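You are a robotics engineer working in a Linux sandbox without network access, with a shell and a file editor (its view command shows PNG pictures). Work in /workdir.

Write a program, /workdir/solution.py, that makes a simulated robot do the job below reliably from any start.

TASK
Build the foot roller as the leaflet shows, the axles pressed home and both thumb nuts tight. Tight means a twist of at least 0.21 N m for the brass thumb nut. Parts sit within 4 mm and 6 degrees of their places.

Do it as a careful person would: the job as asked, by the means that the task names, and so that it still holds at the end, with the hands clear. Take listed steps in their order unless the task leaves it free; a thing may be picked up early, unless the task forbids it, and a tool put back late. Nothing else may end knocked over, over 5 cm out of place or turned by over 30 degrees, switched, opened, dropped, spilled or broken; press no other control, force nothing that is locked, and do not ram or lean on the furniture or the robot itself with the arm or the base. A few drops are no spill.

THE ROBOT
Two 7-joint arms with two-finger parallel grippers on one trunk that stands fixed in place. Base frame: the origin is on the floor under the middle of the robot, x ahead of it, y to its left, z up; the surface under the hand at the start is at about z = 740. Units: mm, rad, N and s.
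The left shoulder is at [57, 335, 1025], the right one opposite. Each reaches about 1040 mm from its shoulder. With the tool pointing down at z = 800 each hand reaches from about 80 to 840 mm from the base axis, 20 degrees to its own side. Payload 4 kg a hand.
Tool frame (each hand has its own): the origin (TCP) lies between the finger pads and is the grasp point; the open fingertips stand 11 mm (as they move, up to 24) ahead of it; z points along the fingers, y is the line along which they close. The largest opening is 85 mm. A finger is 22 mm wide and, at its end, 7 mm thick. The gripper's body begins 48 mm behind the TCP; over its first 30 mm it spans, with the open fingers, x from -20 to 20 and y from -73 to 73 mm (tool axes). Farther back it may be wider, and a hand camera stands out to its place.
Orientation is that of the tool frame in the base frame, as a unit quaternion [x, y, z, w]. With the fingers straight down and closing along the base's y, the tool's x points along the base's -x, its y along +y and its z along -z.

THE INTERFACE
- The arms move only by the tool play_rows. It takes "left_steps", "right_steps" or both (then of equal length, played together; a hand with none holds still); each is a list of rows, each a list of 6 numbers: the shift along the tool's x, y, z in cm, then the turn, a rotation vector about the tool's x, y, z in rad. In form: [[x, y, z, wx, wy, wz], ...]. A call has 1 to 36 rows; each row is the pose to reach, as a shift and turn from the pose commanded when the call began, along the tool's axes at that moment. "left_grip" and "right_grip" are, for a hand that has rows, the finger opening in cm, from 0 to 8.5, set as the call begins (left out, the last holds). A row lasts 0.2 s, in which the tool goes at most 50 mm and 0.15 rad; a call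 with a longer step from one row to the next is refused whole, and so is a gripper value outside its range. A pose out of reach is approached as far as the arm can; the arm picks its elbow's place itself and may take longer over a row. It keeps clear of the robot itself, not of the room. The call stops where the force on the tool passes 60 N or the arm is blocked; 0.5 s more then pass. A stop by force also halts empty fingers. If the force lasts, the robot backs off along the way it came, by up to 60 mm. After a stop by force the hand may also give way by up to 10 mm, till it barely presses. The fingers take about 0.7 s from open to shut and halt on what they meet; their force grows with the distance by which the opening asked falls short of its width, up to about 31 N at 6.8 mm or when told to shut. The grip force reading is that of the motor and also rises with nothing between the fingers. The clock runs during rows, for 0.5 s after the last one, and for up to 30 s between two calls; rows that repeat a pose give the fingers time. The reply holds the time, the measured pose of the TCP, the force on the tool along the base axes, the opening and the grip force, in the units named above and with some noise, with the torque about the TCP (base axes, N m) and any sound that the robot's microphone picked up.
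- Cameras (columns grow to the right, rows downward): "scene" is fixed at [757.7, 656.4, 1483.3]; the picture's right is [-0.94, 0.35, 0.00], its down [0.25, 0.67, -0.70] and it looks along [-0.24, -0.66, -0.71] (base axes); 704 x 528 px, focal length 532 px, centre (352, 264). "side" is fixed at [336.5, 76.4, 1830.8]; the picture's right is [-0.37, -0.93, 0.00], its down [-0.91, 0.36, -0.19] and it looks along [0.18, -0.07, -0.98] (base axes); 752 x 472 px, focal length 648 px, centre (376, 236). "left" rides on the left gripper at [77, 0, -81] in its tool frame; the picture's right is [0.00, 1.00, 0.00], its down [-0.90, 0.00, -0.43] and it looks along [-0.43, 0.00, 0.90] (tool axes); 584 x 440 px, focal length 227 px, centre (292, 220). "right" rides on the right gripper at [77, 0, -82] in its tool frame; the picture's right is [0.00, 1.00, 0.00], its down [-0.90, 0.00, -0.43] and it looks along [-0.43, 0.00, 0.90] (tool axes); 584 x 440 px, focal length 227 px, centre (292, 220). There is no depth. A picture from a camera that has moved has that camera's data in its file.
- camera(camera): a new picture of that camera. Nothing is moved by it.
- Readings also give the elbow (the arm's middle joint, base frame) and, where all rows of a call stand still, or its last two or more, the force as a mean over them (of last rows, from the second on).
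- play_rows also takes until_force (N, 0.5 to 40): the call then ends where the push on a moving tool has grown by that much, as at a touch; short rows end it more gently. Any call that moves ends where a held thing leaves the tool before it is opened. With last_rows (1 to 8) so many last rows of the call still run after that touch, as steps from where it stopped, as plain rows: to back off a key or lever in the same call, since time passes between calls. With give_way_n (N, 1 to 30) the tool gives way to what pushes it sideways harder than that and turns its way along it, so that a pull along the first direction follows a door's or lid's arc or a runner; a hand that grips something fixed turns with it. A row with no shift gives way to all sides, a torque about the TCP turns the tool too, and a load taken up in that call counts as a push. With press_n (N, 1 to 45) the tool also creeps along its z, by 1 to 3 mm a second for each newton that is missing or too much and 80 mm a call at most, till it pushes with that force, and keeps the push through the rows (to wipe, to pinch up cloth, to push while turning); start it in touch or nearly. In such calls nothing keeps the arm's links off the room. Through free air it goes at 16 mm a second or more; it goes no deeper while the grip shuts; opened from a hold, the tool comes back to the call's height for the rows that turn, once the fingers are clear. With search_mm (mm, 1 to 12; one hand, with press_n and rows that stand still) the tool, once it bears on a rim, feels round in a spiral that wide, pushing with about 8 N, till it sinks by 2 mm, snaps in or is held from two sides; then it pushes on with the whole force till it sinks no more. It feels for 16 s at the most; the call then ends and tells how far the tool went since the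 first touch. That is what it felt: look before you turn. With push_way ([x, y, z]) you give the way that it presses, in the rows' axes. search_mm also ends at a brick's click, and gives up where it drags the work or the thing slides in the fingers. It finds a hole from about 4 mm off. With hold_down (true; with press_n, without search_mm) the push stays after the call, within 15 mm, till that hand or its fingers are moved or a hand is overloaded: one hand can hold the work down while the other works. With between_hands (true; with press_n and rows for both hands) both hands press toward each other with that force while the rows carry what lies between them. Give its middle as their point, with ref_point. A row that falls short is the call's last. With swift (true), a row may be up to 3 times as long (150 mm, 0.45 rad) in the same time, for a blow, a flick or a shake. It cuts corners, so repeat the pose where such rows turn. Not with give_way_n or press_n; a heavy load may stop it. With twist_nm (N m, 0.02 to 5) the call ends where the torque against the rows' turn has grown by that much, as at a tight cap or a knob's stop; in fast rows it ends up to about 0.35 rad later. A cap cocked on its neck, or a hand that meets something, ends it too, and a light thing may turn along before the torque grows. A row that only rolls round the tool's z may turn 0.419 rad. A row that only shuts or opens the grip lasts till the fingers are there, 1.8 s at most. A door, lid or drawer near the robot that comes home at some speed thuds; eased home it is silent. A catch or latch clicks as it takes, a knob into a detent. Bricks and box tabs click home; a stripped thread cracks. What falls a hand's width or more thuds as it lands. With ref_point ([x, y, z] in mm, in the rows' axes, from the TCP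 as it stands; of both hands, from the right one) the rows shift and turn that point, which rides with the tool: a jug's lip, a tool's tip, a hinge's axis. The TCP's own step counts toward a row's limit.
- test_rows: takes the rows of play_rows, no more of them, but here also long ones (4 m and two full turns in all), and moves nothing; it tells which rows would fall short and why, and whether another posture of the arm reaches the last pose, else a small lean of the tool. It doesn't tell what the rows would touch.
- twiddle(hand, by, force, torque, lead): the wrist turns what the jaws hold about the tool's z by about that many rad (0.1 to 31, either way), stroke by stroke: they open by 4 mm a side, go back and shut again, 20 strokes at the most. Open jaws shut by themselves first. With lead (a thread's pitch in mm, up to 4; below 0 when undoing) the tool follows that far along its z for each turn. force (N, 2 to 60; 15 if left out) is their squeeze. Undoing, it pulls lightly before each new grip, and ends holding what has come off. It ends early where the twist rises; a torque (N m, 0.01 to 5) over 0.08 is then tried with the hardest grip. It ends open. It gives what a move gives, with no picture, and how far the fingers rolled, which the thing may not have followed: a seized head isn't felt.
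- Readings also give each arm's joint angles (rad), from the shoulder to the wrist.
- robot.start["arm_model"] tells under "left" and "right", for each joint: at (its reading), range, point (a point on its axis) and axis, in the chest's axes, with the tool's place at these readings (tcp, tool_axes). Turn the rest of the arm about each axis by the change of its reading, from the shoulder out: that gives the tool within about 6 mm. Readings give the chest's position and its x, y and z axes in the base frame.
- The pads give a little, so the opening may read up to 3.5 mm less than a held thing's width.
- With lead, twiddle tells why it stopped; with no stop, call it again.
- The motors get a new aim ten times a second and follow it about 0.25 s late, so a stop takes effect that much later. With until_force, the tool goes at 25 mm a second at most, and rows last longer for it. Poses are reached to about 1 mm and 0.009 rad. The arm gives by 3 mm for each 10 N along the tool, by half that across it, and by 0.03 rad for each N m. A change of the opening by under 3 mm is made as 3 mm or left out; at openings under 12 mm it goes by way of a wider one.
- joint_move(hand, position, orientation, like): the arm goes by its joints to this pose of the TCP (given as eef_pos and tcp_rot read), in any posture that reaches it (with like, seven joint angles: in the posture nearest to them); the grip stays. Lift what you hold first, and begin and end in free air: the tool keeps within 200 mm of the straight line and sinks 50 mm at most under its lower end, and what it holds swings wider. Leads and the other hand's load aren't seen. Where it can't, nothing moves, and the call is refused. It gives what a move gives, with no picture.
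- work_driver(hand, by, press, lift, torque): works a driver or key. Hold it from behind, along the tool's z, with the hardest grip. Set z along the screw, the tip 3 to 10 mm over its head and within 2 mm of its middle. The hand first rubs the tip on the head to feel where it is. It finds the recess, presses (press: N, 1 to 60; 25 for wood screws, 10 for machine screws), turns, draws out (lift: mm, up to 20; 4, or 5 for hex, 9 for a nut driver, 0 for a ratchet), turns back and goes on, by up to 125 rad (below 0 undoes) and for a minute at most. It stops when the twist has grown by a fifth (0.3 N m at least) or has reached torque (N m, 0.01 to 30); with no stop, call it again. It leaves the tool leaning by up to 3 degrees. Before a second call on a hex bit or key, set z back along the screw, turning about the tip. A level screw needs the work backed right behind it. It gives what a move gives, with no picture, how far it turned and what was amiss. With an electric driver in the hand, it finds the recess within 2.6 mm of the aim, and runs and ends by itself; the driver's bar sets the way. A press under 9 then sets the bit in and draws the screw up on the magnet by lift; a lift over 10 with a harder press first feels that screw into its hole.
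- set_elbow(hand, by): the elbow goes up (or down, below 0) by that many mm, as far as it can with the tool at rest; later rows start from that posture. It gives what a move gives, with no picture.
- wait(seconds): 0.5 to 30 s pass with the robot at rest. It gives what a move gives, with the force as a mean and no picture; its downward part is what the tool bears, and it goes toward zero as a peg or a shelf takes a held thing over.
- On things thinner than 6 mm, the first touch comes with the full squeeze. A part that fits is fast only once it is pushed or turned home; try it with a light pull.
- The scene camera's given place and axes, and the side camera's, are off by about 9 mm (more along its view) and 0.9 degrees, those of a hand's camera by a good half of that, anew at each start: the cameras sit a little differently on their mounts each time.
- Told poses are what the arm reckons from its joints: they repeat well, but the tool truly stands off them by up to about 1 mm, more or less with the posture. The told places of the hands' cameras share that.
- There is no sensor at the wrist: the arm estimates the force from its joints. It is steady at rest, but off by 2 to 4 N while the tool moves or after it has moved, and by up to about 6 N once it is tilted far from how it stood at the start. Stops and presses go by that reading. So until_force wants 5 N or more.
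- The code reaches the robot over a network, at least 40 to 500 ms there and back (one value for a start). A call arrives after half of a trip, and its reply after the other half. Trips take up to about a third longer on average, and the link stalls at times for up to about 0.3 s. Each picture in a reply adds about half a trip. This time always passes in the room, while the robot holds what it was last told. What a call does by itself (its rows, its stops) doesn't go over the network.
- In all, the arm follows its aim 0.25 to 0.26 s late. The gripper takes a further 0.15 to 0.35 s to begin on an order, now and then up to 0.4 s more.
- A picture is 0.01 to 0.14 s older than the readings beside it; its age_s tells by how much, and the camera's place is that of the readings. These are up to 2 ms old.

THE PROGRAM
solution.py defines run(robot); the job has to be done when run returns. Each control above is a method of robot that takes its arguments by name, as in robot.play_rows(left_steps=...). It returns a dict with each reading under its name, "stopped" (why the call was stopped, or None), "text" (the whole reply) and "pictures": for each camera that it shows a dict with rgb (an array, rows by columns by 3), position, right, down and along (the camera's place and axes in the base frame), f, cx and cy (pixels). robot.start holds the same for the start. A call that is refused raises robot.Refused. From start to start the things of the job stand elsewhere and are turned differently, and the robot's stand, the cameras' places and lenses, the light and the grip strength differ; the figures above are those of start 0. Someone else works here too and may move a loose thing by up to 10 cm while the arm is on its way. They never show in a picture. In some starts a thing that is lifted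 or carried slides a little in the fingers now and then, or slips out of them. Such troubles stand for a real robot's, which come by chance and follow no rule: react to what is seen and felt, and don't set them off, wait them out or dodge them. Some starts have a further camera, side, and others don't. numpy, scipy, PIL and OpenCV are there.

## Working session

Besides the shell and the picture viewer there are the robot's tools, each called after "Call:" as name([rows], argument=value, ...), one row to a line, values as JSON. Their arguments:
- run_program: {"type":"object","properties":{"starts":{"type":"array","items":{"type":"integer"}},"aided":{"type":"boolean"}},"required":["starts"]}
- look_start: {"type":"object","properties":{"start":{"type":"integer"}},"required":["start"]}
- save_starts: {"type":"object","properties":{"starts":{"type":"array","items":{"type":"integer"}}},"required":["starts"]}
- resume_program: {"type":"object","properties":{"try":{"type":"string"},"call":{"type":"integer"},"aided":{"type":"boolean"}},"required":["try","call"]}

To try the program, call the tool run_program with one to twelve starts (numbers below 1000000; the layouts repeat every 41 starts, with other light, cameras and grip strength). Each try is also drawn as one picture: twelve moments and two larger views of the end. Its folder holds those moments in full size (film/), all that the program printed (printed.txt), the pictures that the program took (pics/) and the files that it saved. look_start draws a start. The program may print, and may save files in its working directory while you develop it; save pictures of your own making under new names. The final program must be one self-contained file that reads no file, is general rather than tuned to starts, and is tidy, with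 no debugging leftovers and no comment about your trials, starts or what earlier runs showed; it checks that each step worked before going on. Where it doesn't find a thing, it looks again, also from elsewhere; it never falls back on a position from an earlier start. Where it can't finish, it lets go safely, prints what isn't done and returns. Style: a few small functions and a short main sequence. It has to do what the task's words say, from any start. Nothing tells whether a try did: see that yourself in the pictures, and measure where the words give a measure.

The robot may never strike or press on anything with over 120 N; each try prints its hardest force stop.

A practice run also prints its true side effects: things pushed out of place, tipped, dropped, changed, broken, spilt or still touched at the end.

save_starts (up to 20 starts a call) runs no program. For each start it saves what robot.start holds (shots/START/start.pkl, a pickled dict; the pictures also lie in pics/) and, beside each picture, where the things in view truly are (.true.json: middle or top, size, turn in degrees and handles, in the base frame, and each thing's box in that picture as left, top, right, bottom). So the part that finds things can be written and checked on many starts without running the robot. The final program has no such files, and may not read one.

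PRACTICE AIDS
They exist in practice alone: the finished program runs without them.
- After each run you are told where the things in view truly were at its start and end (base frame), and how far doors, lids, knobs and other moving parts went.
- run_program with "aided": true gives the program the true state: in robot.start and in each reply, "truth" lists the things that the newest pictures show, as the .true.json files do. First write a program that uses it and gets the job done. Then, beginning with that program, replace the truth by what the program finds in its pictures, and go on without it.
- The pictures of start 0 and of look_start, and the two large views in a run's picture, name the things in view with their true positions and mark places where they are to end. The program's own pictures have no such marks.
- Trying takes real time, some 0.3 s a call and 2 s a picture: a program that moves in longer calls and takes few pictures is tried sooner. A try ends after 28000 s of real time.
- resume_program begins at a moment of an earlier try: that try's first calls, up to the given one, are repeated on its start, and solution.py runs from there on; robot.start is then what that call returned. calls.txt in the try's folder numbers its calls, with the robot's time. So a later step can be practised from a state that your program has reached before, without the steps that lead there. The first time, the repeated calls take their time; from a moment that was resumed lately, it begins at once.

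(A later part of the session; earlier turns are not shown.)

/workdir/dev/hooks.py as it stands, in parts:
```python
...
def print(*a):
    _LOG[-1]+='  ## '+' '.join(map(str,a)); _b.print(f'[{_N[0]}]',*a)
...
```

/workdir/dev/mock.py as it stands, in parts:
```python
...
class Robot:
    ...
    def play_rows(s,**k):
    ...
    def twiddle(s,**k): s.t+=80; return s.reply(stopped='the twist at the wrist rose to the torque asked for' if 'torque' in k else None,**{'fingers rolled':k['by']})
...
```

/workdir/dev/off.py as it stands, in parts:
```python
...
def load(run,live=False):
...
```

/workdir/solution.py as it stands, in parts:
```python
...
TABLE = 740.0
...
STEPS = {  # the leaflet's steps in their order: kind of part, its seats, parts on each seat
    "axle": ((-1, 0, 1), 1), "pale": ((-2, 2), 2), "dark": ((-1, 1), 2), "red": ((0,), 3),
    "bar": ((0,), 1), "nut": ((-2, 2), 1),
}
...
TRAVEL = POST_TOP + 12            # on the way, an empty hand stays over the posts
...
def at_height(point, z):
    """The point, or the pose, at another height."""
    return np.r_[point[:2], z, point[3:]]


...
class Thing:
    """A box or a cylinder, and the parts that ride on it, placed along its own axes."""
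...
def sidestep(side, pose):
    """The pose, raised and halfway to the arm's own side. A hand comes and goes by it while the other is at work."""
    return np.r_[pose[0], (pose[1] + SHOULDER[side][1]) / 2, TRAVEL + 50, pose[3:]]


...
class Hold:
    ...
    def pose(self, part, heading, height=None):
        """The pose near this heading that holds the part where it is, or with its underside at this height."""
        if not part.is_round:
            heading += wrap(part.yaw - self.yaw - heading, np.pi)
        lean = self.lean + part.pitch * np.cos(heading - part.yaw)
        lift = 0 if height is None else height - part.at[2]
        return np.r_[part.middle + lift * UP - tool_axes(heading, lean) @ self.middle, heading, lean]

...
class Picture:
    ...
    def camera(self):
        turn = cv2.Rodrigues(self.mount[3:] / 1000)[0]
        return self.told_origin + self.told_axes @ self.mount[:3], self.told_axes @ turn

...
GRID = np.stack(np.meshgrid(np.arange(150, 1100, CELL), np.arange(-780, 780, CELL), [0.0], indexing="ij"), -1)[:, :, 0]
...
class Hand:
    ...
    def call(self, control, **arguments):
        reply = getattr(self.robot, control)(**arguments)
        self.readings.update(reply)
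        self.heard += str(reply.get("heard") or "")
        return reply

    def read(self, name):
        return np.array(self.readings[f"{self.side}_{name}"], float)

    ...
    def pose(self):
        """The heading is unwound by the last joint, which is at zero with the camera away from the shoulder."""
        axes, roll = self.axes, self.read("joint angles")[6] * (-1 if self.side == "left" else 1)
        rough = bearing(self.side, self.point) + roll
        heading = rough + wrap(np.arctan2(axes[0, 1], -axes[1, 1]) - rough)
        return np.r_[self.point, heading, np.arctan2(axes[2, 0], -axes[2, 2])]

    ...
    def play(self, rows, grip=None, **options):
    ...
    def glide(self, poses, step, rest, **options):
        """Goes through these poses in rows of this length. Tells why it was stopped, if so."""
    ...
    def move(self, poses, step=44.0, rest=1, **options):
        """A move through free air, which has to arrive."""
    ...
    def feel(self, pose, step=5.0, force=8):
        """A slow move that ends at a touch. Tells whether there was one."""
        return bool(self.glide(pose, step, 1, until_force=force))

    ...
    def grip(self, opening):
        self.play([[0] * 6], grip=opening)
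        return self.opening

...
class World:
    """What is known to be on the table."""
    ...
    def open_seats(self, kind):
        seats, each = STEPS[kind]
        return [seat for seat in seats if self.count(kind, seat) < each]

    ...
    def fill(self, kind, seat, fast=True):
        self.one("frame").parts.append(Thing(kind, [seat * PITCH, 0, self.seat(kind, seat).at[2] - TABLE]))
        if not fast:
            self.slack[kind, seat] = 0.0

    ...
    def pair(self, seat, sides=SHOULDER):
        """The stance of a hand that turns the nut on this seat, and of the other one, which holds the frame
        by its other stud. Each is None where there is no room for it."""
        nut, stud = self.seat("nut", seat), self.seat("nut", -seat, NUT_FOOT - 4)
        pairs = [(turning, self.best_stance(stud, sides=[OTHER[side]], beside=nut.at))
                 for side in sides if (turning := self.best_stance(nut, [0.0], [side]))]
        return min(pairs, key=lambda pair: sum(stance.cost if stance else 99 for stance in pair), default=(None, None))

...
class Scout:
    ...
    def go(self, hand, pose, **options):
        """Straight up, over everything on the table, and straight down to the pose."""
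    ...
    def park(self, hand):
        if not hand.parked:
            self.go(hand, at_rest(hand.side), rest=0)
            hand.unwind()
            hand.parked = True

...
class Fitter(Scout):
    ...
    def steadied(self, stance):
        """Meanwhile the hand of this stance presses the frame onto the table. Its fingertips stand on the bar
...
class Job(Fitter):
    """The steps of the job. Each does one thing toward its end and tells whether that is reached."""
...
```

```bash
cd /workdir && grep -n "hardest grip slips" solution.py && awk '/^def (tighten|screw|run_down|turn_nut|fasten)/{print NR": "$0}' solution.py; n=$(grep -n "hardest grip slips" solution.py | head -1 | cut -d: -f1); sed -n "$((n-75)),$((n+60))p" solution.py
```

```text
1608:        print(f"The nut on seat {seat} is down on the bar and tight: {stopped or 'the hardest grip slips on it'}.")
        if stuck:
            raise Trouble("the frame does not slide")

    @contextmanager
    def steadied(self, stance):
        """Meanwhile the hand of this stance presses the frame onto the table. Its fingertips stand on the bar
        to both sides of a stud and grip nothing, lest they loosen a nut that is on it."""
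        helper = self.use(stance)
        try:
            for pose in (sidestep(helper.side, stance.pose), at_height(stance.pose, TRAVEL + 27)):
                self.go(helper, pose, grip=stance.hold.opening)
            if helper.feel(stance.pose):
                raise Trouble("the fingers met something over the bar")
            helper.grip(SIZE["nut"][0] + 8)
            helper.press_down(25, hold_down=True)
            if helper.read("contact_force")[2] < 10 or helper.point[2] < stance.pose[2] - 14:
                raise Trouble("the fingers do not hold the frame down")
            yield
        finally:
            self.go(helper, sidestep(helper.side, helper.pose), rest=0)
            self.park(helper)

    def reach_nut(self, seat):
        """Sets open fingers round the nut. Returns their hand and the stance in which the other can hold the frame."""
        hand, pose = self.approach(self.world.pair(seat)[0], seat, SIZE["nut"][0] + 12)
        holding = self.world.pair(seat, [hand.side])[1]
        if not holding or hand.feel(pose):
            raise Trouble("the hands have no room at the nut")
        return hand, holding

    def turn_nut(self, hand, seat, by, **options):
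        """Turns the nut between the open fingers, which first follow it down. Tells why it stopped, if so."""
        sunk = THREAD * np.clip(self.world.slack["nut", seat], 0, RUN_DOWN) / (2 * np.pi)
        if sunk:
            hand.feel(at_height(hand.pose, NUT_FOOT - sunk + GRIP_HEIGHT["nut"] + fingertip(SIZE["nut"][0])))
        reply = hand.call("twiddle", hand=hand.side, by=by, lead=THREAD * np.sign(by), **options)
        self.world.slack["nut", seat] += reply.get("fingers rolled") or 0.0
        if hand.opening > SIZE["nut"][0] + 4:
            return reply["stopped"] or ""
        if by < 0 and hand.opening > SIZE["nut"][0] - 4:
            hand.load = hold_of(self.world.seat("nut", seat), 0.0)
        if hand.load or 3 < hand.opening < SIZE["nut"][0] - 4:
            self.world.empty("nut", seat)
            raise Trouble("a nut is off its stud")
        hand.let_go()
        raise Trouble("the fingers have lost the nut")

    def run_down(self, hand, seat):
        """Turns the nut till the twist rises. The arm may miss that under a light grip, which soon slips,
        so strokes beyond the end of the thread get the hardest grip. Tells why it stopped, if so."""
        for _ in range(8):
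            beyond = self.world.slack["nut", seat] > 1.15 * RUN_DOWN
            stopped = self.turn_nut(hand, seat, 31, torque=TORQUE, force=60 if beyond else 15)
            if stopped or (beyond and self.world.slack["nut", seat] > 1.6 * RUN_DOWN):
                return stopped
        raise Trouble("the fingers do not turn the nut")

    def tighten(self, seat):
        """Starts a nut on its thread, tightens it while the other hand holds the frame, and feels whether it is down
        on the bar. A nut that is not, having jammed or missed the thread, is taken off again."""
        hand, holding = self.reach_nut(seat)
        hand.heard = ""
        if not self.world.slack["nut", seat]:
            self.turn_nut(hand, seat, RUN_DOWN / 4)
        with self.steadied(holding):
            stopped = self.run_down(hand, seat)
        slip = re.search(r"([\d.]+) N m", stopped)
        tight = not stopped or "torque asked" in stopped or (slip and float(slip[1]) >= LEAST_TORQUE)
        if "crack" in hand.heard or not tight:
            raise Trouble(f"a nut does not get tight: {stopped}")
        if self.press_on(self.world.pair(seat, [hand.side])[0], seat, POST_TOP, 10) > 2.5:
            hand, holding = self.reach_nut(seat)
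            with self.steadied(holding):
                any(self.turn_nut(hand, seat, -31, torque=2 * TORQUE) for _ in range(4))
            raise Trouble("a nut does not run down its thread")
        print(f"The nut on seat {seat} is down on the bar and tight: {stopped or 'the hardest grip slips on it'}.")


# ---------------------------------------------------------------- choosing what to do next

class Job(Fitter):
    """The steps of the job. Each does one thing toward its end and tells whether that is reached."""

    detours = 0                   # how many parts were set down since one was brought to its seat

    def choose(self, parts, onward):
        """The part that is easiest to bring on, with the stance to take it. None if none can be taken."""
        def later_cost(side, part, hold):
            if part.is_fallen:
                return 8 - min(hold.along, 30) / 12 if hold.stood_up() else 14  # best stood up by its upper half
            if (side, hold.lean) in onward and not hold.along:
                return onward[side, hold.lean][1].cost - 9 * (self.detours // 3)
            return 8 if part.kind == "axle" else 4

        urgent = list(filter(self.world.touches_frame, parts))
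        options = [(later_cost(hand.side, part, hold) + 0.3 * hand.parked - 30 * (part in urgent),
                    hand.side, part, hold) for part in parts for hold in holds(part) for hand in self.hands]
        least, best = np.inf, None
        for cost, side, part, hold in sorted(options, key=lambda option: option[0] + option[3].cost):
            stance = self.world.stance(side, part, hold) if cost + hold.cost < least else None
            if stance and cost + stance.cost < least:
                least, best = cost + stance.cost, (part, stance)
        return best

    def clear_away(self, parts, suits):
        """Moves the first of the parts that can be brought to a spot that suits. Tells whether there was one."""
        for part, stance in filter(None, (self.choose([part], {}) for part in parts)):
            if self.world.spot(stance.side, stance.hold, part, suits):
                self.pick(part, stance)
                self.set_aside(self.use(stance), suits)
                return True
        return False

    def make_room(self, places=()):
        """Moves the loose parts that would be hemmed in by the built frame, or are in its way to these places."""
        frame = places[-1] if places else self.world.one("frame")

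        def free(part):
            built = Thing("frame", frame.at, frame.yaw, (260, 52, 146) if part.kind == "nut" else (224, 36, 146))
            later = World(self.world.pieces({"leaflet", "holder"}) + [built], self.world.inside)
            return (all(place.distance(part.points()).min() > 25 for place in places) and
                    (later.can_take(part) if part.kind != "bar" or part.is_fallen else later.best_stance(part, [0.0])))

        hemmed = [thing for thing in self.world.things if thing.kind in STEPS and not free(thing)]
        return not self.clear_away(hemmed, free)

    def move_frame(self, seat, places):
        if self.make_room(places):
            self.lead_frame(seat, places)

    def unhem(self, kind):
        """Makes room round a part of this kind: moves the frame or a loose neighbour, or else pushes the part."""
        def freed(world):
            return [part for part in world.loose(kind) if world.bare().can_take(part)]

        move = self.world.frame_move(freed)
```

```bash
cd /workdir && for d in runs/027_start74 runs/027_start70 runs/027_start73 runs/026_start40; do echo $d; ls -l --time-style=full-iso $d | awk '{print $6,$7,$9}' | cut -c1-60; tail -n1 $d/calls.txt; grep twiddle $d/calls.txt | tr '\n' ';'; echo; done; ls -l --time-style=full-iso dev/solution_027.py; nproc; uptime
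```

```text
runs/027_start74
  
1970-01-01 00:00:00.000000000 calls.txt
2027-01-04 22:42:34.056859079 film
1970-01-01 00:00:00.000000000 film.png
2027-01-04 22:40:44.879271261 pics
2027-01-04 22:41:10.350021619 printed.txt
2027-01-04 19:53:03.774959492 solution.py
734 1877.1 s play_rows
608 1082.4 s twiddle;617 1099.8 s twiddle;659 1235.1 s twiddle;661 1316.6 s twiddle;663 1378.5 s twiddle;665 1454.1 s twiddle;704 1554.4 s twiddle;714 1644.0 s twiddle;716 1704.5 s twiddle;718 1774.5 s twiddle;720 1848.8 s twiddle;
runs/027_start70
  
1970-01-01 00:00:00.000000000 calls.txt
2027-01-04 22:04:05.557889893 film
1970-01-01 00:00:00.000000000 film.png
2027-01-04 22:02:48.645193591 pics
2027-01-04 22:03:06.909887419 printed.txt
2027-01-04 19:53:04.694947390 solution.py
534 1447.0 s play_rows
401 681.7 s twiddle;410 771.0 s twiddle;412 839.9 s twiddle;452 989.3 s twiddle;454 1051.6 s twiddle;456 1112.9 s twiddle;508 1241.5 s twiddle;517 1319.0 s twiddle;519 1379.7 s twiddle;521 1423.0 s twiddle;
runs/027_start73
  
1970-01-01 00:00:00.000000000 calls.txt
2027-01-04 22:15:48.164791345 film
1970-01-01 00:00:00.000000000 film.png
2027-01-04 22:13:52.381987724 pics
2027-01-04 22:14:17.709142369 printed.txt
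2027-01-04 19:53:25.458620771 solution.py
801 2052.3 s play_rows
626 1251.8 s twiddle;635 1328.7 s twiddle;637 1390.4 s twiddle;639 1464.5 s twiddle;693 1600.7 s twiddle;702 1665.5 s twiddle;743 1746.8 s twiddle;783 1882.2 s twiddle;785 1950.0 s twiddle;787 2022.4 s twiddle;
runs/026_start40
  
1970-01-01 00:00:00.000000000 calls.txt
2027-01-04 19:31:48.981504528 film
1970-01-01 00:00:00.000000000 film.png
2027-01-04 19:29:55.082552442 pics
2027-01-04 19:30:37.937501531 printed.txt
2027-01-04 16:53:39.390872430 solution.py
637 1724.0 s play_rows
480 841.8 s twiddle;489 919.0 s twiddle;491 979.3 s twiddle;493 1048.8 s twiddle;495 1123.9 s twiddle;497 1198.3 s twiddle;609 1412.3 s twiddle;618 1490.4 s twiddle;620 1550.8 s twiddle;622 1619.5 s twiddle;624 1695.9 s twiddle;
-rw-r--r-- 1 agent agent 91867 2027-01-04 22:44:35.282200258 +0000 dev/solution_027.py
2
 22:45:20 up 1 day,  1:58,  0 users,  load average: 0.04, 0.04, 0.00
```

```bash
cd /workdir && grep -nE "^(TORQUE|LEAST_TORQUE|RUN_DOWN|THREAD|NUT_FOOT|POST_TOP|GRIP_HEIGHT|SIZE)" -A1 solution.py; n=$(grep -n "^class Hand" solution.py | cut -d: -f1); sed -n "${n},$((n+150))p" solution.py; cat shots/0/pics/*scene.true.json 2>/dev/null | head -c 1500 || ls shots/0
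```

```text
24:SIZE = {  # length, width, height
25-    "frame": (260, 64, 18), "post": (10, 10, 155), "bar": (260, 52, 16), "axle": (10, 10, 133),
--
39:NUT_FOOT, THREAD = TABLE + 149, 1.0  # a nut on the start of its thread, and that thread's pitch
40:RUN_DOWN = 12 * np.pi             # the nut's turn from there down to the bar
41:TORQUE, LEAST_TORQUE = 0.45, 0.3  # N m: what a nut is given, and what will do where the pads slip
42-
43:GRIP_HEIGHT = {"pale": 32, "dark": 32, "red": 14, "nut": 2, "bar": 2, "axle": 100}  # fingertips over the foot
44-TRAVEL = POST_TOP + 12            # on the way, an empty hand stays over the posts
class Hand:
    """One arm with its gripper and camera."""

    def __init__(self, robot, side, readings):
        self.robot, self.side, self.readings = robot, side, readings
        self.mount, self.parked, self.heard = np.zeros(6), False, ""
        self.load = None          # the hold of the part in the fingers
        self.left = None          # the last part, where it left them

    def call(self, control, **arguments):
        reply = getattr(self.robot, control)(**arguments)
        self.readings.update(reply)
        self.heard += str(reply.get("heard") or "")
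        return reply

    def read(self, name):
        return np.array(self.readings[f"{self.side}_{name}"], float)

    @property
    def point(self):
        return self.read("eef_pos")

    @property
    def axes(self):
        return Rotation.from_quat(self.read("tcp_rot")).as_matrix()

    @property
    def opening(self):
        return float(self.read("opening"))

    @property
    def pose(self):
        """The heading is unwound by the last joint, which is at zero with the camera away from the shoulder."""
        axes, roll = self.axes, self.read("joint angles")[6] * (-1 if self.side == "left" else 1)
        rough = bearing(self.side, self.point) + roll
        heading = rough + wrap(np.arctan2(axes[0, 1], -axes[1, 1]) - rough)
        return np.r_[self.point, heading, np.arctan2(axes[2, 0], -axes[2, 2])]

    @property
    def held(self):
        """The load, where it now is."""
        load, (heading, lean) = self.load, self.pose[3:]
        part = Thing(load.kind, np.zeros(3), heading + load.yaw, load.size, (lean - load.lean) * np.cos(load.yaw))
        return replace(part, at=self.point + self.axes @ load.middle - part.middle)

    def body(self):
        """Points on the hand and its load, in the tool frame."""
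        if not self.load:
            return gripper_points(50)
        return np.r_[gripper_points(self.load.width), (self.held.points() - self.point) @ self.axes]

    def play(self, rows, grip=None, **options):
        if grip is not None:
            options[f"{self.side}_grip"] = grip / 10
        self.parked = False
        reply = self.call("play_rows", **{f"{self.side}_steps": [list(map(float, row)) for row in rows]}, **options)
        if self.load and (self.opening < 0.5 * min(self.load.size) or "left the tool" in str(reply["stopped"])):
            self.let_go()         # the fingers may have shut on a rod instead
            raise Trouble(f"the {self.left.kind} slipped out of the {self.side} hand")
        return reply

    def glide(self, poses, step, rest, **options):
        """Goes through these poses in rows of this length. Tells why it was stopped, if so."""
        ahead, most = np.atleast_2d(poses), min(33, int(900 / step))
        while len(ahead):
            now, ahead = np.split(spaced([self.pose, *ahead], step)[1:], [most])
            start, axes = self.point, self.axes
            rows = [[*(axes.T @ (pose[:3] - start) / 10),
                     *Rotation.from_matrix(axes.T @ tool_axes(*pose[3:])).as_rotvec()] for pose in now]
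            stopped = self.play(rows + rows[-1:] * (0 if len(ahead) else rest), **options)["stopped"]
            gaps = np.linalg.norm(now[:, :3] - self.point, axis=1)
            if "left the tool" in str(stopped):  # empty fingers have only lost touch
                ahead = np.r_[now[gaps.argmin():], ahead]
            elif stopped or gaps[-1] > 25:
                return stopped

    def move(self, poses, step=44.0, rest=1, **options):
        """A move through free air, which has to arrive."""
        goal = np.atleast_2d(poses)[-1]
        for way in (poses, goal, goal):
            stopped = self.glide(way, step, rest, **options)
            miss = np.linalg.norm(self.point - goal[:3])
            if stopped:
                raise Trouble(f"the {self.side} hand was {stopped}")
            if not (2 if rest else 6) < miss < 25:
                break
        if miss > 6:
            raise Trouble(f"the {self.side} hand does not get to {goal[:3].round()}")

    def feel(self, pose, step=5.0, force=8):
        """A slow move that ends at a touch. Tells whether there was one."""
        return bool(self.glide(pose, step, 1, until_force=force))

    def press_down(self, force, **options):
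        self.play([[0] * 6] * 8, press_n=force, push_way=[float(part) for part in self.axes.T @ -UP], **options)

    def rise(self, z):
        if z > self.point[2] + 3:
            self.move(at_height(self.pose, z), rest=0)

    def grip(self, opening):
        self.play([[0] * 6], grip=opening)
        return self.opening

    def let_go(self):
        if self.load:
            self.left, self.load = self.held, None
        self.grip(min(self.opening + 12, 85))

    def lay_down(self):
        """Lowers the load, if any, till it rests, and lets go."""
        if self.load:
            with suppress(Trouble):
                self.feel(at_height(self.pose, self.point[2] + TABLE - self.held.at[2]))
            self.let_go()

    def raise_elbow(self):
        """Keeps the elbow over the line to the wrist, away from the walls and the other arm."""
        aside = unit(bearing(self.side, wrist_of(self.pose)) + np.pi / 2)
        if abs((self.read("elbow") - SHOULDER[self.side]) @ aside) > 110:
            self.call("set_elbow", hand=self.side, by=200)

    def unwind(self):
        """Takes the shoulder's joints back toward their middle if they have wound up. The hand has to be high up."""
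        joints = self.read("joint angles")
        if max(abs(joints[[0, 2]])) > 1.8:
            with suppress(self.robot.Refused):
                self.call("joint_move", hand=self.side, position=self.point.tolist(),
                          orientation=self.read("tcp_rot").tolist(), like=(joints * [0, 0, 0, 1, 0, 1, 1]).tolist())

    def look(self):
        shot = self.call("camera", camera=self.side)["pictures"][self.side]
        return Picture(shot, self.mount, self.point, self.axes, self.opening)


# ---------------------------------------------------------------- what stands where, and room for a hand

@dataclass
class Stance:
    """How a hand stands to take or leave a part. The part is let go by `fall` above its place."""
    cost: float
    side: str
    hold: Hold
    pose: np.ndarray
    fall: float

    @property
    def heading(self):
        return self.pose[3]


{"time_s": 0.0, "things": [{"name": "foot roller frame", "centre": [487.0, 1.0, 817.0], "size": [260.0, 64.0, 155.0], "yaw": -107.0, "tilt": 0, "foot_top_z": [740.0, 895.0], "box": [345, 189, 386, 335]}, {"name": "wooden side bar", "centre": [363.0, -111.0, 748.0], "size": [260.0, 52.0, 16.0], "yaw": 81.0, "tilt": 0, "foot_top_z": [740.0, 756.0], "box": [373, 189, 428, 276]}, {"name": "pale ribbed roller", "centre": [609.0, 52.0, 767.0], "size": [35.0, 33.0, 54.0], "yaw": -127.0, "tilt": 0, "foot_top_z": [740.0, 794.0], "box": [300, 291, 321, 324]}, {"name": "pale ribbed roller", "centre": [502.0, 328.0, 767.0], "size": [35.0, 33.0, 54.0], "yaw": 54.0, "tilt": 0, "foot_top_z": [740.0, 794.0], "box": [418, 399, 445, 437]}, {"name": "pale ribbed roller", "centre": [673.0, 326.0, 767.0], "size": [35.0, 33.0, 54.0], "yaw": 53.0, "tilt": 0, "foot_top_z": [740.0, 794.0], "box": [311, 434, 337, 474]},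 {"name": "pale ribbed roller", "centre": [609.0, 229.0, 767.0], "size": [35.0, 33.0, 54.0], "yaw": -156.0, "tilt": 0, "foot_top_z": [740.0, 794.0], "box": [331, 368, 354, 405]}, {"name": "dark knobbed roller", "centre": [466.0, 186.0, 767.0], "size": [35.0, 33.0, 54.0], "yaw": 87.0, "tilt": 0, "foot_top_z": [740.0, 794.0], "box": [402, 324, 425, 359]}, {"name": "dark knobbed roller", "centre": [513.0, 254.0, 767.0], "size": [35.0, 33.0, 54.0], "yaw": -154.0, "tilt": 0, "foot_top_z": [740.0, 794.0], "box": [393, 364, 417, 399]}, {"name": "dark knobbed roller", "centre": [701.0, 84.0, 76
```

```bash
cd /workdir && cat > dev/probe_twist.py <<'EOF'
"""Measuring probe (not the solution): how much twist do the nuts hold after the last stroke?"""
import numpy as np
from scipy.spatial.transform import Rotation


def nuts(robot, tag):
    truth = robot.camera(camera="scene").get("truth")
    things = truth["things"] if isinstance(truth, dict) else truth or []
    print(tag, [(t["name"][:12], t["centre"], t["yaw"]) for t in things if "nut" in t["name"] or "frame" in t["name"]])


def twist(reply, side):
    return float(Rotation.from_quat(reply[f"{side}_tcp_rot"]).as_matrix()[:, 2] @ reply[f"{side}_wrist_torque"])


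def mean_twist(robot, side, n=8):
    values = [twist(robot.wait(seconds=0.5), side) for _ in range(n)]
    return np.mean(values), np.std(values) / np.sqrt(n)


def run(robot):
    start = robot.start
    print(start["text"])
    side = min(("left", "right"), key=lambda s: start[f"{s}_contact_force"][2])
    print("turning hand", side)
    nuts(robot, "before")
    reply = robot.play_rows(**{f"{side}_steps": [[0] * 6] * 8, f"{side}_grip": 0})
    print("grip", reply[f"{side}_opening"], reply[f"{side}_finger_force"])
    print("zero", np.round(mean_twist(robot, side), 3))
    for step in (0.02, 0.03, 0.05, 0.1, 0.1):
        robot.play_rows(**{f"{side}_steps": [[0, 0, 0, 0, 0, step * k / 4] for k in range(1, 5)]})
        print("rolled", step, np.round(mean_twist(robot, side), 3))
    nuts(robot, "after roll")
    robot.play_rows(**{f"{side}_steps": [[0] * 6] * 8, f"{side}_grip": (reply[f"{side}_opening"] + 10) / 10})
    print("open", np.round(mean_twist(robot, side), 3))
    robot.play_rows(**{f"{side}_steps": [[0, 0, 0, 0, 0, -0.1 * k] for k in (1, 2, 3, 3)]})
    for torque in (0.21, 0.3):
        reply = robot.twiddle(hand=side, by=3, torque=torque, lead=1.0, force=60)
        print("twiddle", torque, reply["stopped"], reply.get("fingers rolled"))
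        nuts(robot, "after twiddle")
EOF
cp dev/probe_twist.py solution.py
```

```text
(no output)
```

Call:
resume_program(try="027_start74", call=720, aided=true)

```text
start 74: the program ran to its end; ended at 2000 s after 70 calls; force stops 0; side effects: rol side is still touched; rol nut2 is still touched; picture: runs/028_start74/film.png
truly, at the start (base frame, mm): foot roller frame middle [565.0, -85.0, 817.0], turned -82.0 degrees; wooden side bar middle [461.0, -100.0, 748.0], turned -75.0 degrees; pale ribbed roller middle [493.0, 115.0, 767.0], turned 28.0 degrees; pale ribbed roller middle [697.0, 104.0, 767.0], turned -171.0 degrees; pale ribbed roller middle [683.0, -104.0, 767.0], turned -38.0 degrees; pale ribbed roller middle [413.0, 241.0, 767.0], turned -85.0 degrees; dark knobbed roller middle [536.0, 258.0, 767.0], turned -146.0 degrees; dark knobbed roller middle [644.0, 235.0, 767.0], turned -47.0 degrees; dark knobbed roller middle [363.0, 307.0, 767.0], turned -52.0 degrees; dark knobbed roller middle [419.0, 92.0, 767.0], turned -100.0 degrees; red fluted roller middle [671.0, -418.0, 758.0], turned -160.0 degrees; red fluted roller middle [575.0, -258.0, 758.0], turned 138.0 degrees; red fluted roller middle [868.0, -326.0, 758.0], turned -17.0 degrees; steel axle middle [708.0, -300.0, 812.0], turned -172.0 degrees; steel axle middle [715.0, -349.0, 812.0], turned -172.0 degrees; steel axle middle [723.0, -399.0, 812.0], turned -172.0 degrees
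truly, at the end (base frame, mm): foot roller frame middle [570.0, -82.0, 817.0], turned -83.0 degrees; wooden side bar middle [570.0, -82.0, 875.0], turned -82.0 degrees; pale ribbed roller middle [558.0, 10.0, 785.0], turned 6.0 degrees; pale ribbed roller middle [582.0, -175.0, 839.0], turned 179.0 degrees; pale ribbed roller middle [582.0, -176.0, 785.0], turned -80.0 degrees; pale ribbed roller middle [558.0, 11.0, 839.0], turned -106.0 degrees; dark knobbed roller middle [576.0, -129.0, 785.0], turned 144.0 degrees; dark knobbed roller middle [563.0, -35.0, 785.0], turned -99.0 degrees; dark knobbed roller middle [564.0, -35.0, 839.0], turned -112.0 degrees; dark knobbed roller middle [577.0, -129.0, 839.0], turned -144.0 degrees; red fluted roller middle [570.0, -82.0, 776.0], turned -59.0 degrees; red fluted roller middle [570.0, -82.0, 812.0], turned -87.0 degrees; red fluted roller middle [571.0, -82.0, 847.0], turned 69.0 degrees; steel axle middle [576.0, -129.0, 813.0], turned -90.0 degrees; steel axle middle [564.0, -36.0, 813.0], turned -98.0 degrees; steel axle middle [570.0, -82.0, 813.0], turned -140.0 degrees
clock: 1848.8
left_eef_pos: [557.7, 10.1, 910.9]
left_tcp_rot: [0.294, 0.956, -0.002, 0.003]
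left_contact_force: [-1.0, 1.5, 0.6]
left_mean force: [-1.03, 1.66, 0.31]
left_wrist_torque: [-0.15, -0.18, -0.14]
left_opening: 42.0
left_finger_force: 0.0
left_joint angles: [0.227, 0.906, -0.792, 1.119, 0.614, 1.335, 2.794]
left_elbow: [381.0, 264.0, 1288.1]
right_eef_pos: [580.9, -180.0, 907.8]
right_tcp_rot: [0.701, -0.675, -0.158, -0.167]
right_contact_force: [3.2, -0.1, 23.7]
right_mean force: [3.25, -0.09, 23.66]
right_still pressing with: 25
right_wrist_torque: [0.09, 0.58, 0.26]
right_opening: 33.6
right_finger_force: 4.2
right_joint angles: [0.155, 0.663, 0.227, 1.499, -0.684, 1.112, -1.157]
right_elbow: [318.0, -295.1, 1355.0]
chest position: [-0.5, 0.1, 1024.7]
chest axes: [[1.0, 0.0, 0.0005], [0.0, 1.0, -0.0001], [-0.0005, 0.0001, 1.0]]
fingers rolled: 12.566
strokes: 5
turning hand left
before [('foot roller ', [569.0, -82.0, 817.0], -83.0)]
grip 27.6 24.8
zero [0.101 0.004]
rolled 0.02 [0.036 0.005]
rolled 0.03 [0.03  0.006]
rolled 0.05 [0.201 0.003]
rolled 0.1 [-0.297  0.007]
rolled 0.1 [-0.144  0.008]
after roll [('foot roller ', [570.0, -82.0, 817.0], -82.0)]
open [-0.035  0.002]
twiddle 0.21 the twist at the wrist rose to the torque asked for 0.75
after twiddle [('foot roller ', [570.0, -82.0, 817.0], -83.0)]
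twiddle 0.3 the twist at the wrist rose to the torque asked for 2.775
after twiddle [('foot roller ', [570.0, -82.0, 817.0], -83.0)]
```

```bash
cd /workdir; ls runs | tail -3; d=$(ls -d runs/028* 2>/dev/null | head -1); if [ -n "$d" ] && cmp -s $d/solution.py dev/probe_twist.py; then cp dev/solution_027.py solution.py; echo "restored"; fi; cmp solution.py dev/solution_027.py && echo same
```

```text
027_start79
027_start80
028_start74
restored
same
```

```bash
cd /workdir && python - <<'EOF'
import json,glob,collections
c=collections.Counter()
for f in sorted(glob.glob('shots/*/pics/*.true.json'))[:400]:
    t=json.load(open(f))['things']
    c[(f.split('_')[-1],len(t),sum('nut' in x['name'] for x in t))]+=1
for k in sorted(c): print(k,c[k])
for f in sorted(glob.glob('shots/*/pics/*.true.json')):
    n=[x for x in json.load(open(f))['things'] if 'nut' in x['name']]
    if n: print(f,n); break
EOF
ls runs/028_start74 runs/028_start74/pics | tail -30; ls -l --time-style=full-iso runs/028_start74/pics | tail -12 | awk '{print $7,$9}'; tail -n 12 runs/028_start74/calls.txt
```

```text
('left.true.json', 16, 0) 40
('right.true.json', 16, 0) 40
('scene.true.json', 16, 0) 40
('side.true.json', 16, 0) 40
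runs/028_start74:
calls.txt
film
film.png
pics
printed.txt
solution.py

runs/028_start74/pics:
784_scene.json
784_scene.png
839_scene.json
839_scene.png
851_scene.json
851_scene.png
853_scene.json
853_scene.png
 
00:00:00.000000000 784_scene.json
00:00:00.000000000 784_scene.png
00:00:00.000000000 839_scene.json
00:00:00.000000000 839_scene.png
00:00:00.000000000 851_scene.json
00:00:00.000000000 851_scene.png
00:00:00.000000000 853_scene.json
00:00:00.000000000 853_scene.png
779 1924.0 s wait
780 1925.2 s wait
781 1926.4 s wait
782 1927.6 s wait
783 1928.9 s wait
784 1930.1 s wait
785 1931.4 s wait
786 1932.9 s play_rows
787 1959.5 s twiddle
788 1959.7 s camera
789 1999.6 s twiddle
790 1999.8 s camera
```

View /workdir/runs/028_start74/film.png

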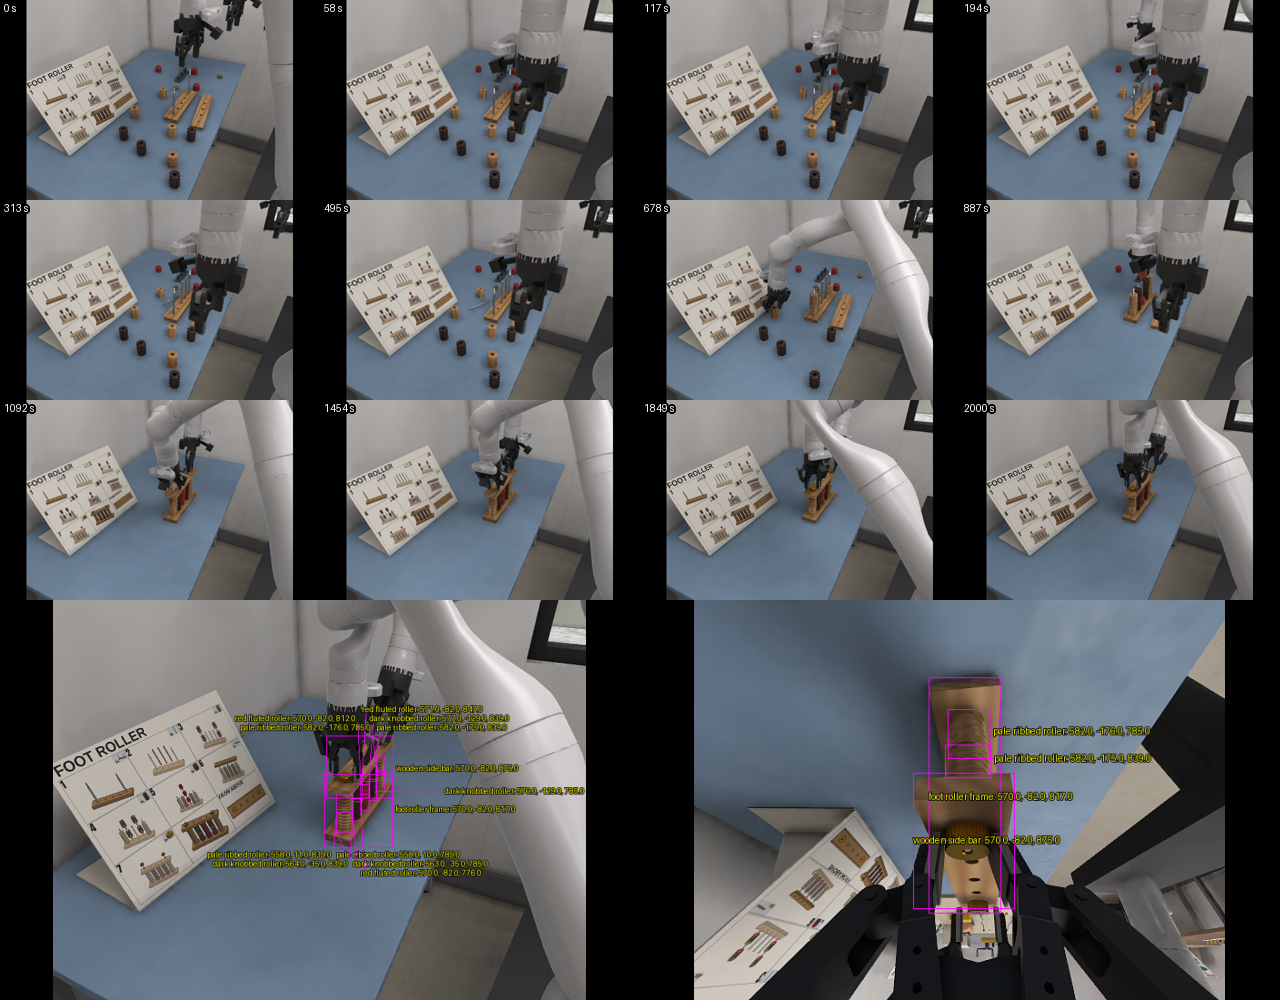

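```bash
cd /workdir && tail -n 110 solution.py; grep -nE "^class |    def (park|survey|go|use|__init__|approach|pair)\b" solution.py
```

```text
        for part in freed(self.world):
            def gap(thing):
                return thing.distance(part.points()).min()

            near = [thing for thing in self.world.things
                    if thing.kind in STEPS and thing is not part and gap(thing) < 70]
            if self.clear_away(sorted(near, key=gap), lambda place: gap(place) > 90):
                return
        self.shove(self.world.loose(kind))

    def bring_on(self, kind):
        """Takes a part to its seat, or else to a spot from which it is easier to bring on."""
        onward = self.world.seatings(kind)
        choice = self.choose(self.world.loose(kind), onward)
        if not choice:
            return self.unhem(kind)
        part, stance = choice
        hand, seating = self.use(stance), None if stance.hold.along else onward.get((stance.side, stance.hold.lean))
        if seating and kind == "bar":
            across = np.r_[70 * unit(seating[1].heading + np.pi / 2), 0, 0]
            over = at_height(seating[1].pose, TRAVEL + 27)
            self.sight_frame([self.look_from(hand, pose) for pose in (over + across, over, over - across)
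                              if reaches(hand.side, pose)])

        def suits(place):
            return any(self.world.stance(side, place, way) for way in holds(place) for side in SHOULDER
                       if way.cost < 1.2 and (way.stood_up() if place.is_lying
                                              else not way.along and (side, way.lean) in onward))

        if self.pick(part, stance) and seating:
            self.detours = 0
            self.mount(*seating)
        else:
            self.detours += 1
            self.set_aside(hand, suits)

    def fit_parts(self, kind):
        """Fits the parts of one step of the leaflet and makes each fast, with the frame where the hands get at it."""
        world = self.world
        if not (world.open_seats(kind) or world.slack):
            return True
        moves = (world.frame_move(lambda then: then.workable(kind, hands)) for hands in (2, 1, 0))
        if not (move := next(filter(None, moves), None)):
            raise Trouble("the frame is out of reach")
        if move[1]:
            self.move_frame(*move)
        elif world.slack:
            job = next(iter(world.slack))
            (self.tighten if job[0] == "nut" else self.press_home)(job[1])
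            del world.slack[job]
        else:
            self.bring_on(kind)
        return not (world.open_seats(kind) or world.slack)

    def unload(self):
        for hand in self.hands:
            try:
                if hand.load:
                    self.set_aside(hand)
            finally:
                hand.lay_down()

    def persist(self, step, *arguments):
        """Repeats a step till its end is reached, or till it gets no further.
        After a trouble the hands are emptied and look again."""
        attempts = Counter()
        while attempts[(fitted := sum(map(self.world.count, STEPS)))] < 24:
            attempts[fitted] += 1
            try:
                self.trying = None
                self.unload()
                if self.unsure:
                    self.survey()
                    self.unsure = False
                if step(*arguments):
                    return
            except (Trouble, ValueError, self.hands[0].robot.Refused) as trouble:
                print(f"Trouble: {trouble}.")
                self.world.shunned += [self.trying.pose] if self.trying else []
                self.unsure |= not isinstance(trouble, Moved) or any(map(self.world.missing, STEPS))
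                attempts[fitted] += self.unsure
        raise Trouble("too many attempts")

    def withdraw(self):
        """Lays down whatever is still held and takes the hands away."""
        for hand in self.hands:
            try:
                hand.lay_down()
                self.park(hand)
            except (Trouble, hand.robot.Refused) as trouble:
                print(f"Trouble: {trouble}.")

    def undone(self):
        return ([f"{kind} on seat {seat} is missing" for kind in STEPS for seat in self.world.open_seats(kind)]
                + [f"{kind} on seat {seat} is not fast" for kind, seat in self.world.slack])


def run(robot):
    job = Job(robot)
    try:
        for hand in job.hands:
            hand.rise(1050)
        job.persist(job.make_room)
        for kind in STEPS:
            job.persist(job.fit_parts, kind)
        print("The foot roller is built.")
    except Trouble as trouble:
        print(f"Stopped after {trouble}. Not done: {'; '.join(job.undone())}.")
    finally:
        job.withdraw()
53:class Trouble(Exception):
57:class Moved(Trouble):
135:class Thing:
280:class Hold:
348:class Picture:
352:    def __init__(self, shot, mount, tcp, axes, opening):
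695:class Hand:
698:    def __init__(self, robot, side, readings):
833:class Stance:
857:class World:
1060:    def pair(self, seat, sides=SHOULDER):
1197:class Scout:
1200:    def __init__(self, robot):
1205:    def go(self, hand, pose, **options):
1214:    def park(self, hand):
1269:    def survey(self):
1368:class Fitter(Scout):
1374:    def use(self, stance):
1491:    def approach(self, stance, seat, opening):
1613:class Job(Fitter):
```

```bash
cd /workdir && for f in park survey use approach pair; do n=$(grep -nE "    def $f\(" solution.py | head -1 | cut -d: -f1); sed -n "${n},\$p" solution.py | awk 'NR>1 && /^    (def|@)|^class /{exit} {print}'; done; n=$(grep -n "^class World" solution.py | cut -d: -f1); sed -n "${n},$((n+75))p" solution.py
```

```text
    def park(self, hand):
        if not hand.parked:
            self.go(hand, at_rest(hand.side), rest=0)
            hand.unwind()
            hand.parked = True

    def survey(self):
        """Looks the whole table over, each time from other places, and calibrates the cameras the first time."""
        world, shift = self.world, next(self.shifts)
        views = {hand: self.overlook(hand, shift) for hand in sorted(self.hands, key=lambda hand: hand.parked)}
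        pictures = sum(views.values(), [])
        world.things = [thing for thing in world.things if not (thing.kind in BORED or thing.is_fallen)]
        world.read_large_things(pictures)
        raw = [hand for hand in reversed(views) if not hand.mount.any()]
        for hand in raw:
            pictures += self.calibrate(hand, views[hand])
        if raw:
            self.world = world = World()
            world.read_large_things(pictures)
        world.read_small_things(pictures)
        for bar in world.loose("bar"):
            if not refit(bar, nearest(pictures, bar, 3), world.others(bar)):
                world.forget(bar)
        for kind in filter(world.missing, STEPS):
            self.search(kind, pictures)

    def use(self, stance):
        """The hand for this stance."""
        self.trying = stance
        return next(hand for hand in self.hands if hand.side == stance.side)

    def approach(self, stance, seat, opening):
        """Brings a hand over this seat and looks where the frame is. Returns the hand and its corrected pose."""
        if not stance:
            raise Trouble("no hand gets at the frame")
        hand, frame = self.use(stance), self.world.one("frame")
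        expected = frame.place(seat * PITCH)
        self.sight_frame([self.look_from(hand, at_height(stance.pose, TRAVEL + 40))])
        pose = stance.pose + np.r_[frame.place(seat * PITCH) - expected, 0, 0]
        hand.move(at_height(pose, TRAVEL + 30), rest=4, grip=opening)
        return hand, pose

    def pair(self, seat, sides=SHOULDER):
        """The stance of a hand that turns the nut on this seat, and of the other one, which holds the frame
        by its other stud. Each is None where there is no room for it."""
        nut, stud = self.seat("nut", seat), self.seat("nut", -seat, NUT_FOOT - 4)
        pairs = [(turning, self.best_stance(stud, sides=[OTHER[side]], beside=nut.at))
                 for side in sides if (turning := self.best_stance(nut, [0.0], [side]))]
        return min(pairs, key=lambda pair: sum(stance.cost if stance else 99 for stance in pair), default=(None, None))

class World:
    """What is known to be on the table."""
    things: list = field(default_factory=list)
    inside: np.ndarray = None     # for each spot of GRID, how far it is inside the table's outline
    shunned: list = field(default_factory=list)  # poses in which something went wrong
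    strays: list = field(default_factory=list)   # the places at which missing parts seemed to be
    slack: dict = field(default_factory=dict)    # kind and seat of parts that are not yet fast: their turn so far

    def one(self, kind):
        for thing in self.things:
            if thing.kind == kind:
                return thing
        raise Trouble(f"the {kind} is not in sight")

    def pieces(self, kinds=SIZE):
        return [piece for thing in self.things if thing.kind in kinds for piece in thing.pieces()]

    def loose(self, kind):
        return [piece for piece in self.pieces({kind, "holder"}) if piece.kind == kind]

    def others(self, thing):
        return [piece for piece in self.pieces() if piece.kind != thing.kind or np.linalg.norm(piece.at - thing.at) > 8]

    def touches_frame(self, thing):
        return self.one("frame").distance(thing.points()).min() < 5

    def forget(self, gone):
        self.things = [thing for thing in self.things if thing is not gone]
        for holder in (thing for thing in self.things if thing.kind == "holder"):
            holder.parts = [part for part in holder.parts
                            if part.kind != gone.kind or np.linalg.norm(holder.place(*part.at) - gone.at) > 8]

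    # ---- the frame's seats

    def count(self, kind, seat=None):
        """How many parts of this kind are on the frame, or on one of its seats."""
        return sum(part.kind == kind and seat in (None, round(part.at[0] / PITCH))
                   for thing in self.things if thing.kind == "frame" for part in thing.parts)

    def open_seats(self, kind):
        seats, each = STEPS[kind]
        return [seat for seat in seats if self.count(kind, seat) < each]

    def missing(self, kind):
        seats, each = STEPS[kind]
        return len(seats) * each - self.count(kind) - len(self.loose(kind)) > 0

    def seat(self, kind, seat, z=None):
        """The next part of this kind, as it is to be left on that seat, or there at this height."""
        frame = self.one("frame")
        z = z or {"axle": AXLE_FOOT, "bar": BAR_FOOT, "nut": NUT_FOOT}.get(
            kind, frame.top + self.count(kind, seat) * SIZE[kind][2])
        return Thing(kind, at_height(frame.place(seat * PITCH), z), frame.yaw)

    def fill(self, kind, seat, fast=True):
        self.one("frame").parts.append(Thing(kind, [seat * PITCH, 0, self.seat(kind, seat).at[2] - TABLE]))
        if not fast:
            self.slack[kind, seat] = 0.0

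    def empty(self, kind, seat):
        frame = self.one("frame")
        frame.parts = [part for part in frame.parts if (part.kind, round(part.at[0] / PITCH)) != (kind, seat)]
        del self.slack[kind, seat]

    # ---- reading pictures

    def read_frame(self, pictures, held=(), by_colour=False):
        """Finds the frame's exact place near the known one, by the edges of its board or of the bar on it.
        Tells whether they show it there, or if that is to do, its colour."""
        frame = self.one("frame")
        board = self.seat("bar", 0) if self.count("bar") else replace(frame)
        blockers = [piece for piece in self.pieces() if piece.top > board.top + 1 and piece.kind != "leaflet"]
        if refit(board, pictures, blockers + list(held)):
            frame.at, frame.yaw = at_height(board.at, TABLE), board.yaw
            return True
        return by_colour and cover(board, pictures, blockers + list(held)) > -0.1
```

```bash
cd /workdir && grep -n "^GRID" -A2 solution.py; sed -n 135,160p solution.py; sed -n 1197,1213p solution.py; grep -n "\.inside" solution.py
```

```text
606:GRID = np.stack(np.meshgrid(np.arange(150, 1100, CELL), np.arange(-780, 780, CELL), [0.0], indexing="ij"), -1)[:, :, 0]
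607-
608-
class Thing:
    """A box or a cylinder, and the parts that ride on it, placed along its own axes."""
    kind: str
    at: np.ndarray                # the middle of its underside
    yaw: float = 0.0
    size: tuple = None
    pitch: float = 0.0            # how steeply it rises along its length
    parts: list = field(default_factory=list)

    def __post_init__(self):
        self.at, self.size = np.array(self.at, float), self.size or SIZE[self.kind]

    @property
    def is_round(self):
        return self.size[0] == self.size[1]

    @property
    def is_lying(self):
        return self.size == on_side(self.kind)

    @property
    def is_fallen(self):
        return self.is_lying or self.pitch != 0

    @property
    def top(self):
class Scout:
    """The two hands as they move over the table and look at it."""

    def __init__(self, robot):
        readings = dict(robot.start)
        self.hands, self.world = [Hand(robot, side, readings) for side in SHOULDER], World()
        self.shifts = itertools.cycle((0.0, 0.5, 1.0))

    def go(self, hand, pose, **options):
        """Straight up, over everything on the table, and straight down to the pose."""
        way = self.world.way(hand, pose)
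        hand.rise(way[0, 2])
        hand.move(way[1:], **options)
        if way[-1, 2] > pose[2] + 0.5:
            hand.move(pose, **options)
        hand.raise_elbow()

936:        if self.inside is None:
937:            self.inside, self.things = find_table(pictures), find_leaflet(pictures)
950:            found += [holder for _, holder in find_all(votes, Thing("holder", np.zeros(3)), 0.35, 1, self.inside > 20)]
967:        area = (self.inside > 0) & (True if near is None else np.linalg.norm((GRID - near)[..., :2], axis=-1) < 170)
988:            area = self.inside > 14 if level == TABLE else self.one("frame").distance(GRID) < 0
1022:            cost = hold.cost + 0.06 * abs(heading - away) + max(0, 20 - self.inside[cell_of(camera)]) / 60
1030:            if cost == np.inf or (self.inside[cell_of(points[np.hypot(*points.T[:2]) > flat(tcp)])] < 4).any():
1102:            return np.array([piece.distance(points).min() for piece in fixed] + [self.inside[cell_of(points)].min()])
1114:        spots, pieces = GRID[::8, ::8][self.inside[::8, ::8] > 70] + TABLE * UP, self.pieces()
1122:                if part.is_round or (min(self.inside[cell_of(end)] for end in line[[0, -1]]) > 25 and
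1143:            inside = self.inside[cell_of(part.at + shift)]
1149:                if room(length * way) < least or self.inside[cell_of(part.at + length * way)] < 45:
1241:        inner, pictures = GRID[self.world.inside > 90], []
1652:            later = World(self.world.pieces({"leaflet", "holder"}) + [built], self.world.inside)
```

```bash
cd /workdir && n=$(grep -n "^def run(robot)" dev/solution_027.py | cut -d: -f1) && head -n $((n-1)) dev/solution_027.py > dev/probe2.py && cat >> dev/probe2.py <<'EOF'
def made_world():
    world = World([Thing("frame", [570, -82.6, TABLE], np.radians(-82.5))], np.full(GRID.shape[:2], 200.0))
    for kind in STEPS:
        while world.open_seats(kind):
            world.fill(kind, world.open_seats(kind)[0])
    return world


def snap(hand, name):
    rgb = hand.call("camera", camera=hand.side)["pictures"][hand.side]["rgb"]
    cv2.imwrite(f"probe_{hand.side}_{name}.png", np.asarray(rgb)[..., ::-1])
    print("snap", hand.side, name, hand.pose.round(3))


def staircase(hand, home, gripped, level, count):
    log = []
    for _ in range(count):
        if gripped:
            hand.grip(0)
        reply = hand.play([[0, 0, 0, 0, 0, 0.05 * k] for k in range(1, 8)], twist_nm=level)
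        log.append((round(level, 2), bool(reply["stopped"])))
        level = max(0.02, level + (0.04 if reply["stopped"] else -0.04))
        force = hand.read("finger_force")
        if gripped:
            hand.grip(40)
        hand.glide(home, 44.0, 0)
    print(hand.side, "gripped" if gripped else "open", force, log)


def measure(hand):
    home = hand.pose
    hand.move(home, grip=42)
    snap(hand, "a")
    staircase(hand, home, True, 0.30, 16)
    hand.move(home, grip=42)
    snap(hand, "b")
    staircase(hand, home, False, 0.10, 10)


def run(robot):
    job = Job(robot)
    job.world = world = made_world()
    left, right = sorted(job.hands, key=lambda hand: hand.side)
    measure(left)
    try:
        job.go(right, sidestep("right", right.pose), rest=0)
        job.park(right)
        job.park(left)
        turning, holding = world.pair(2, ["right"])
        job.go(right, at_height(turning.pose, TRAVEL + 30), grip=42)
        print("touch", right.feel(at_height(turning.pose, 911.0)), right.pose.round(2))
        with job.steadied(holding):
            measure(right)
    except Exception as trouble:
        print("probe:", repr(trouble))
EOF
cd dev && python -c "
import probe2 as p
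w=p.made_world(); t,h=w.pair(2,['right']); print(t.pose.round(2),h.side,h.pose.round(2))" && cd .. && cp dev/probe2.py solution.py
```

```text
[ 5.8227e+02 -1.7580e+02  9.1471e+02  2.9000e-01  0.0000e+00] left [ 5.5672e+02  1.5320e+01  9.1313e+02  1.7800e+00 -4.5000e-01]
```

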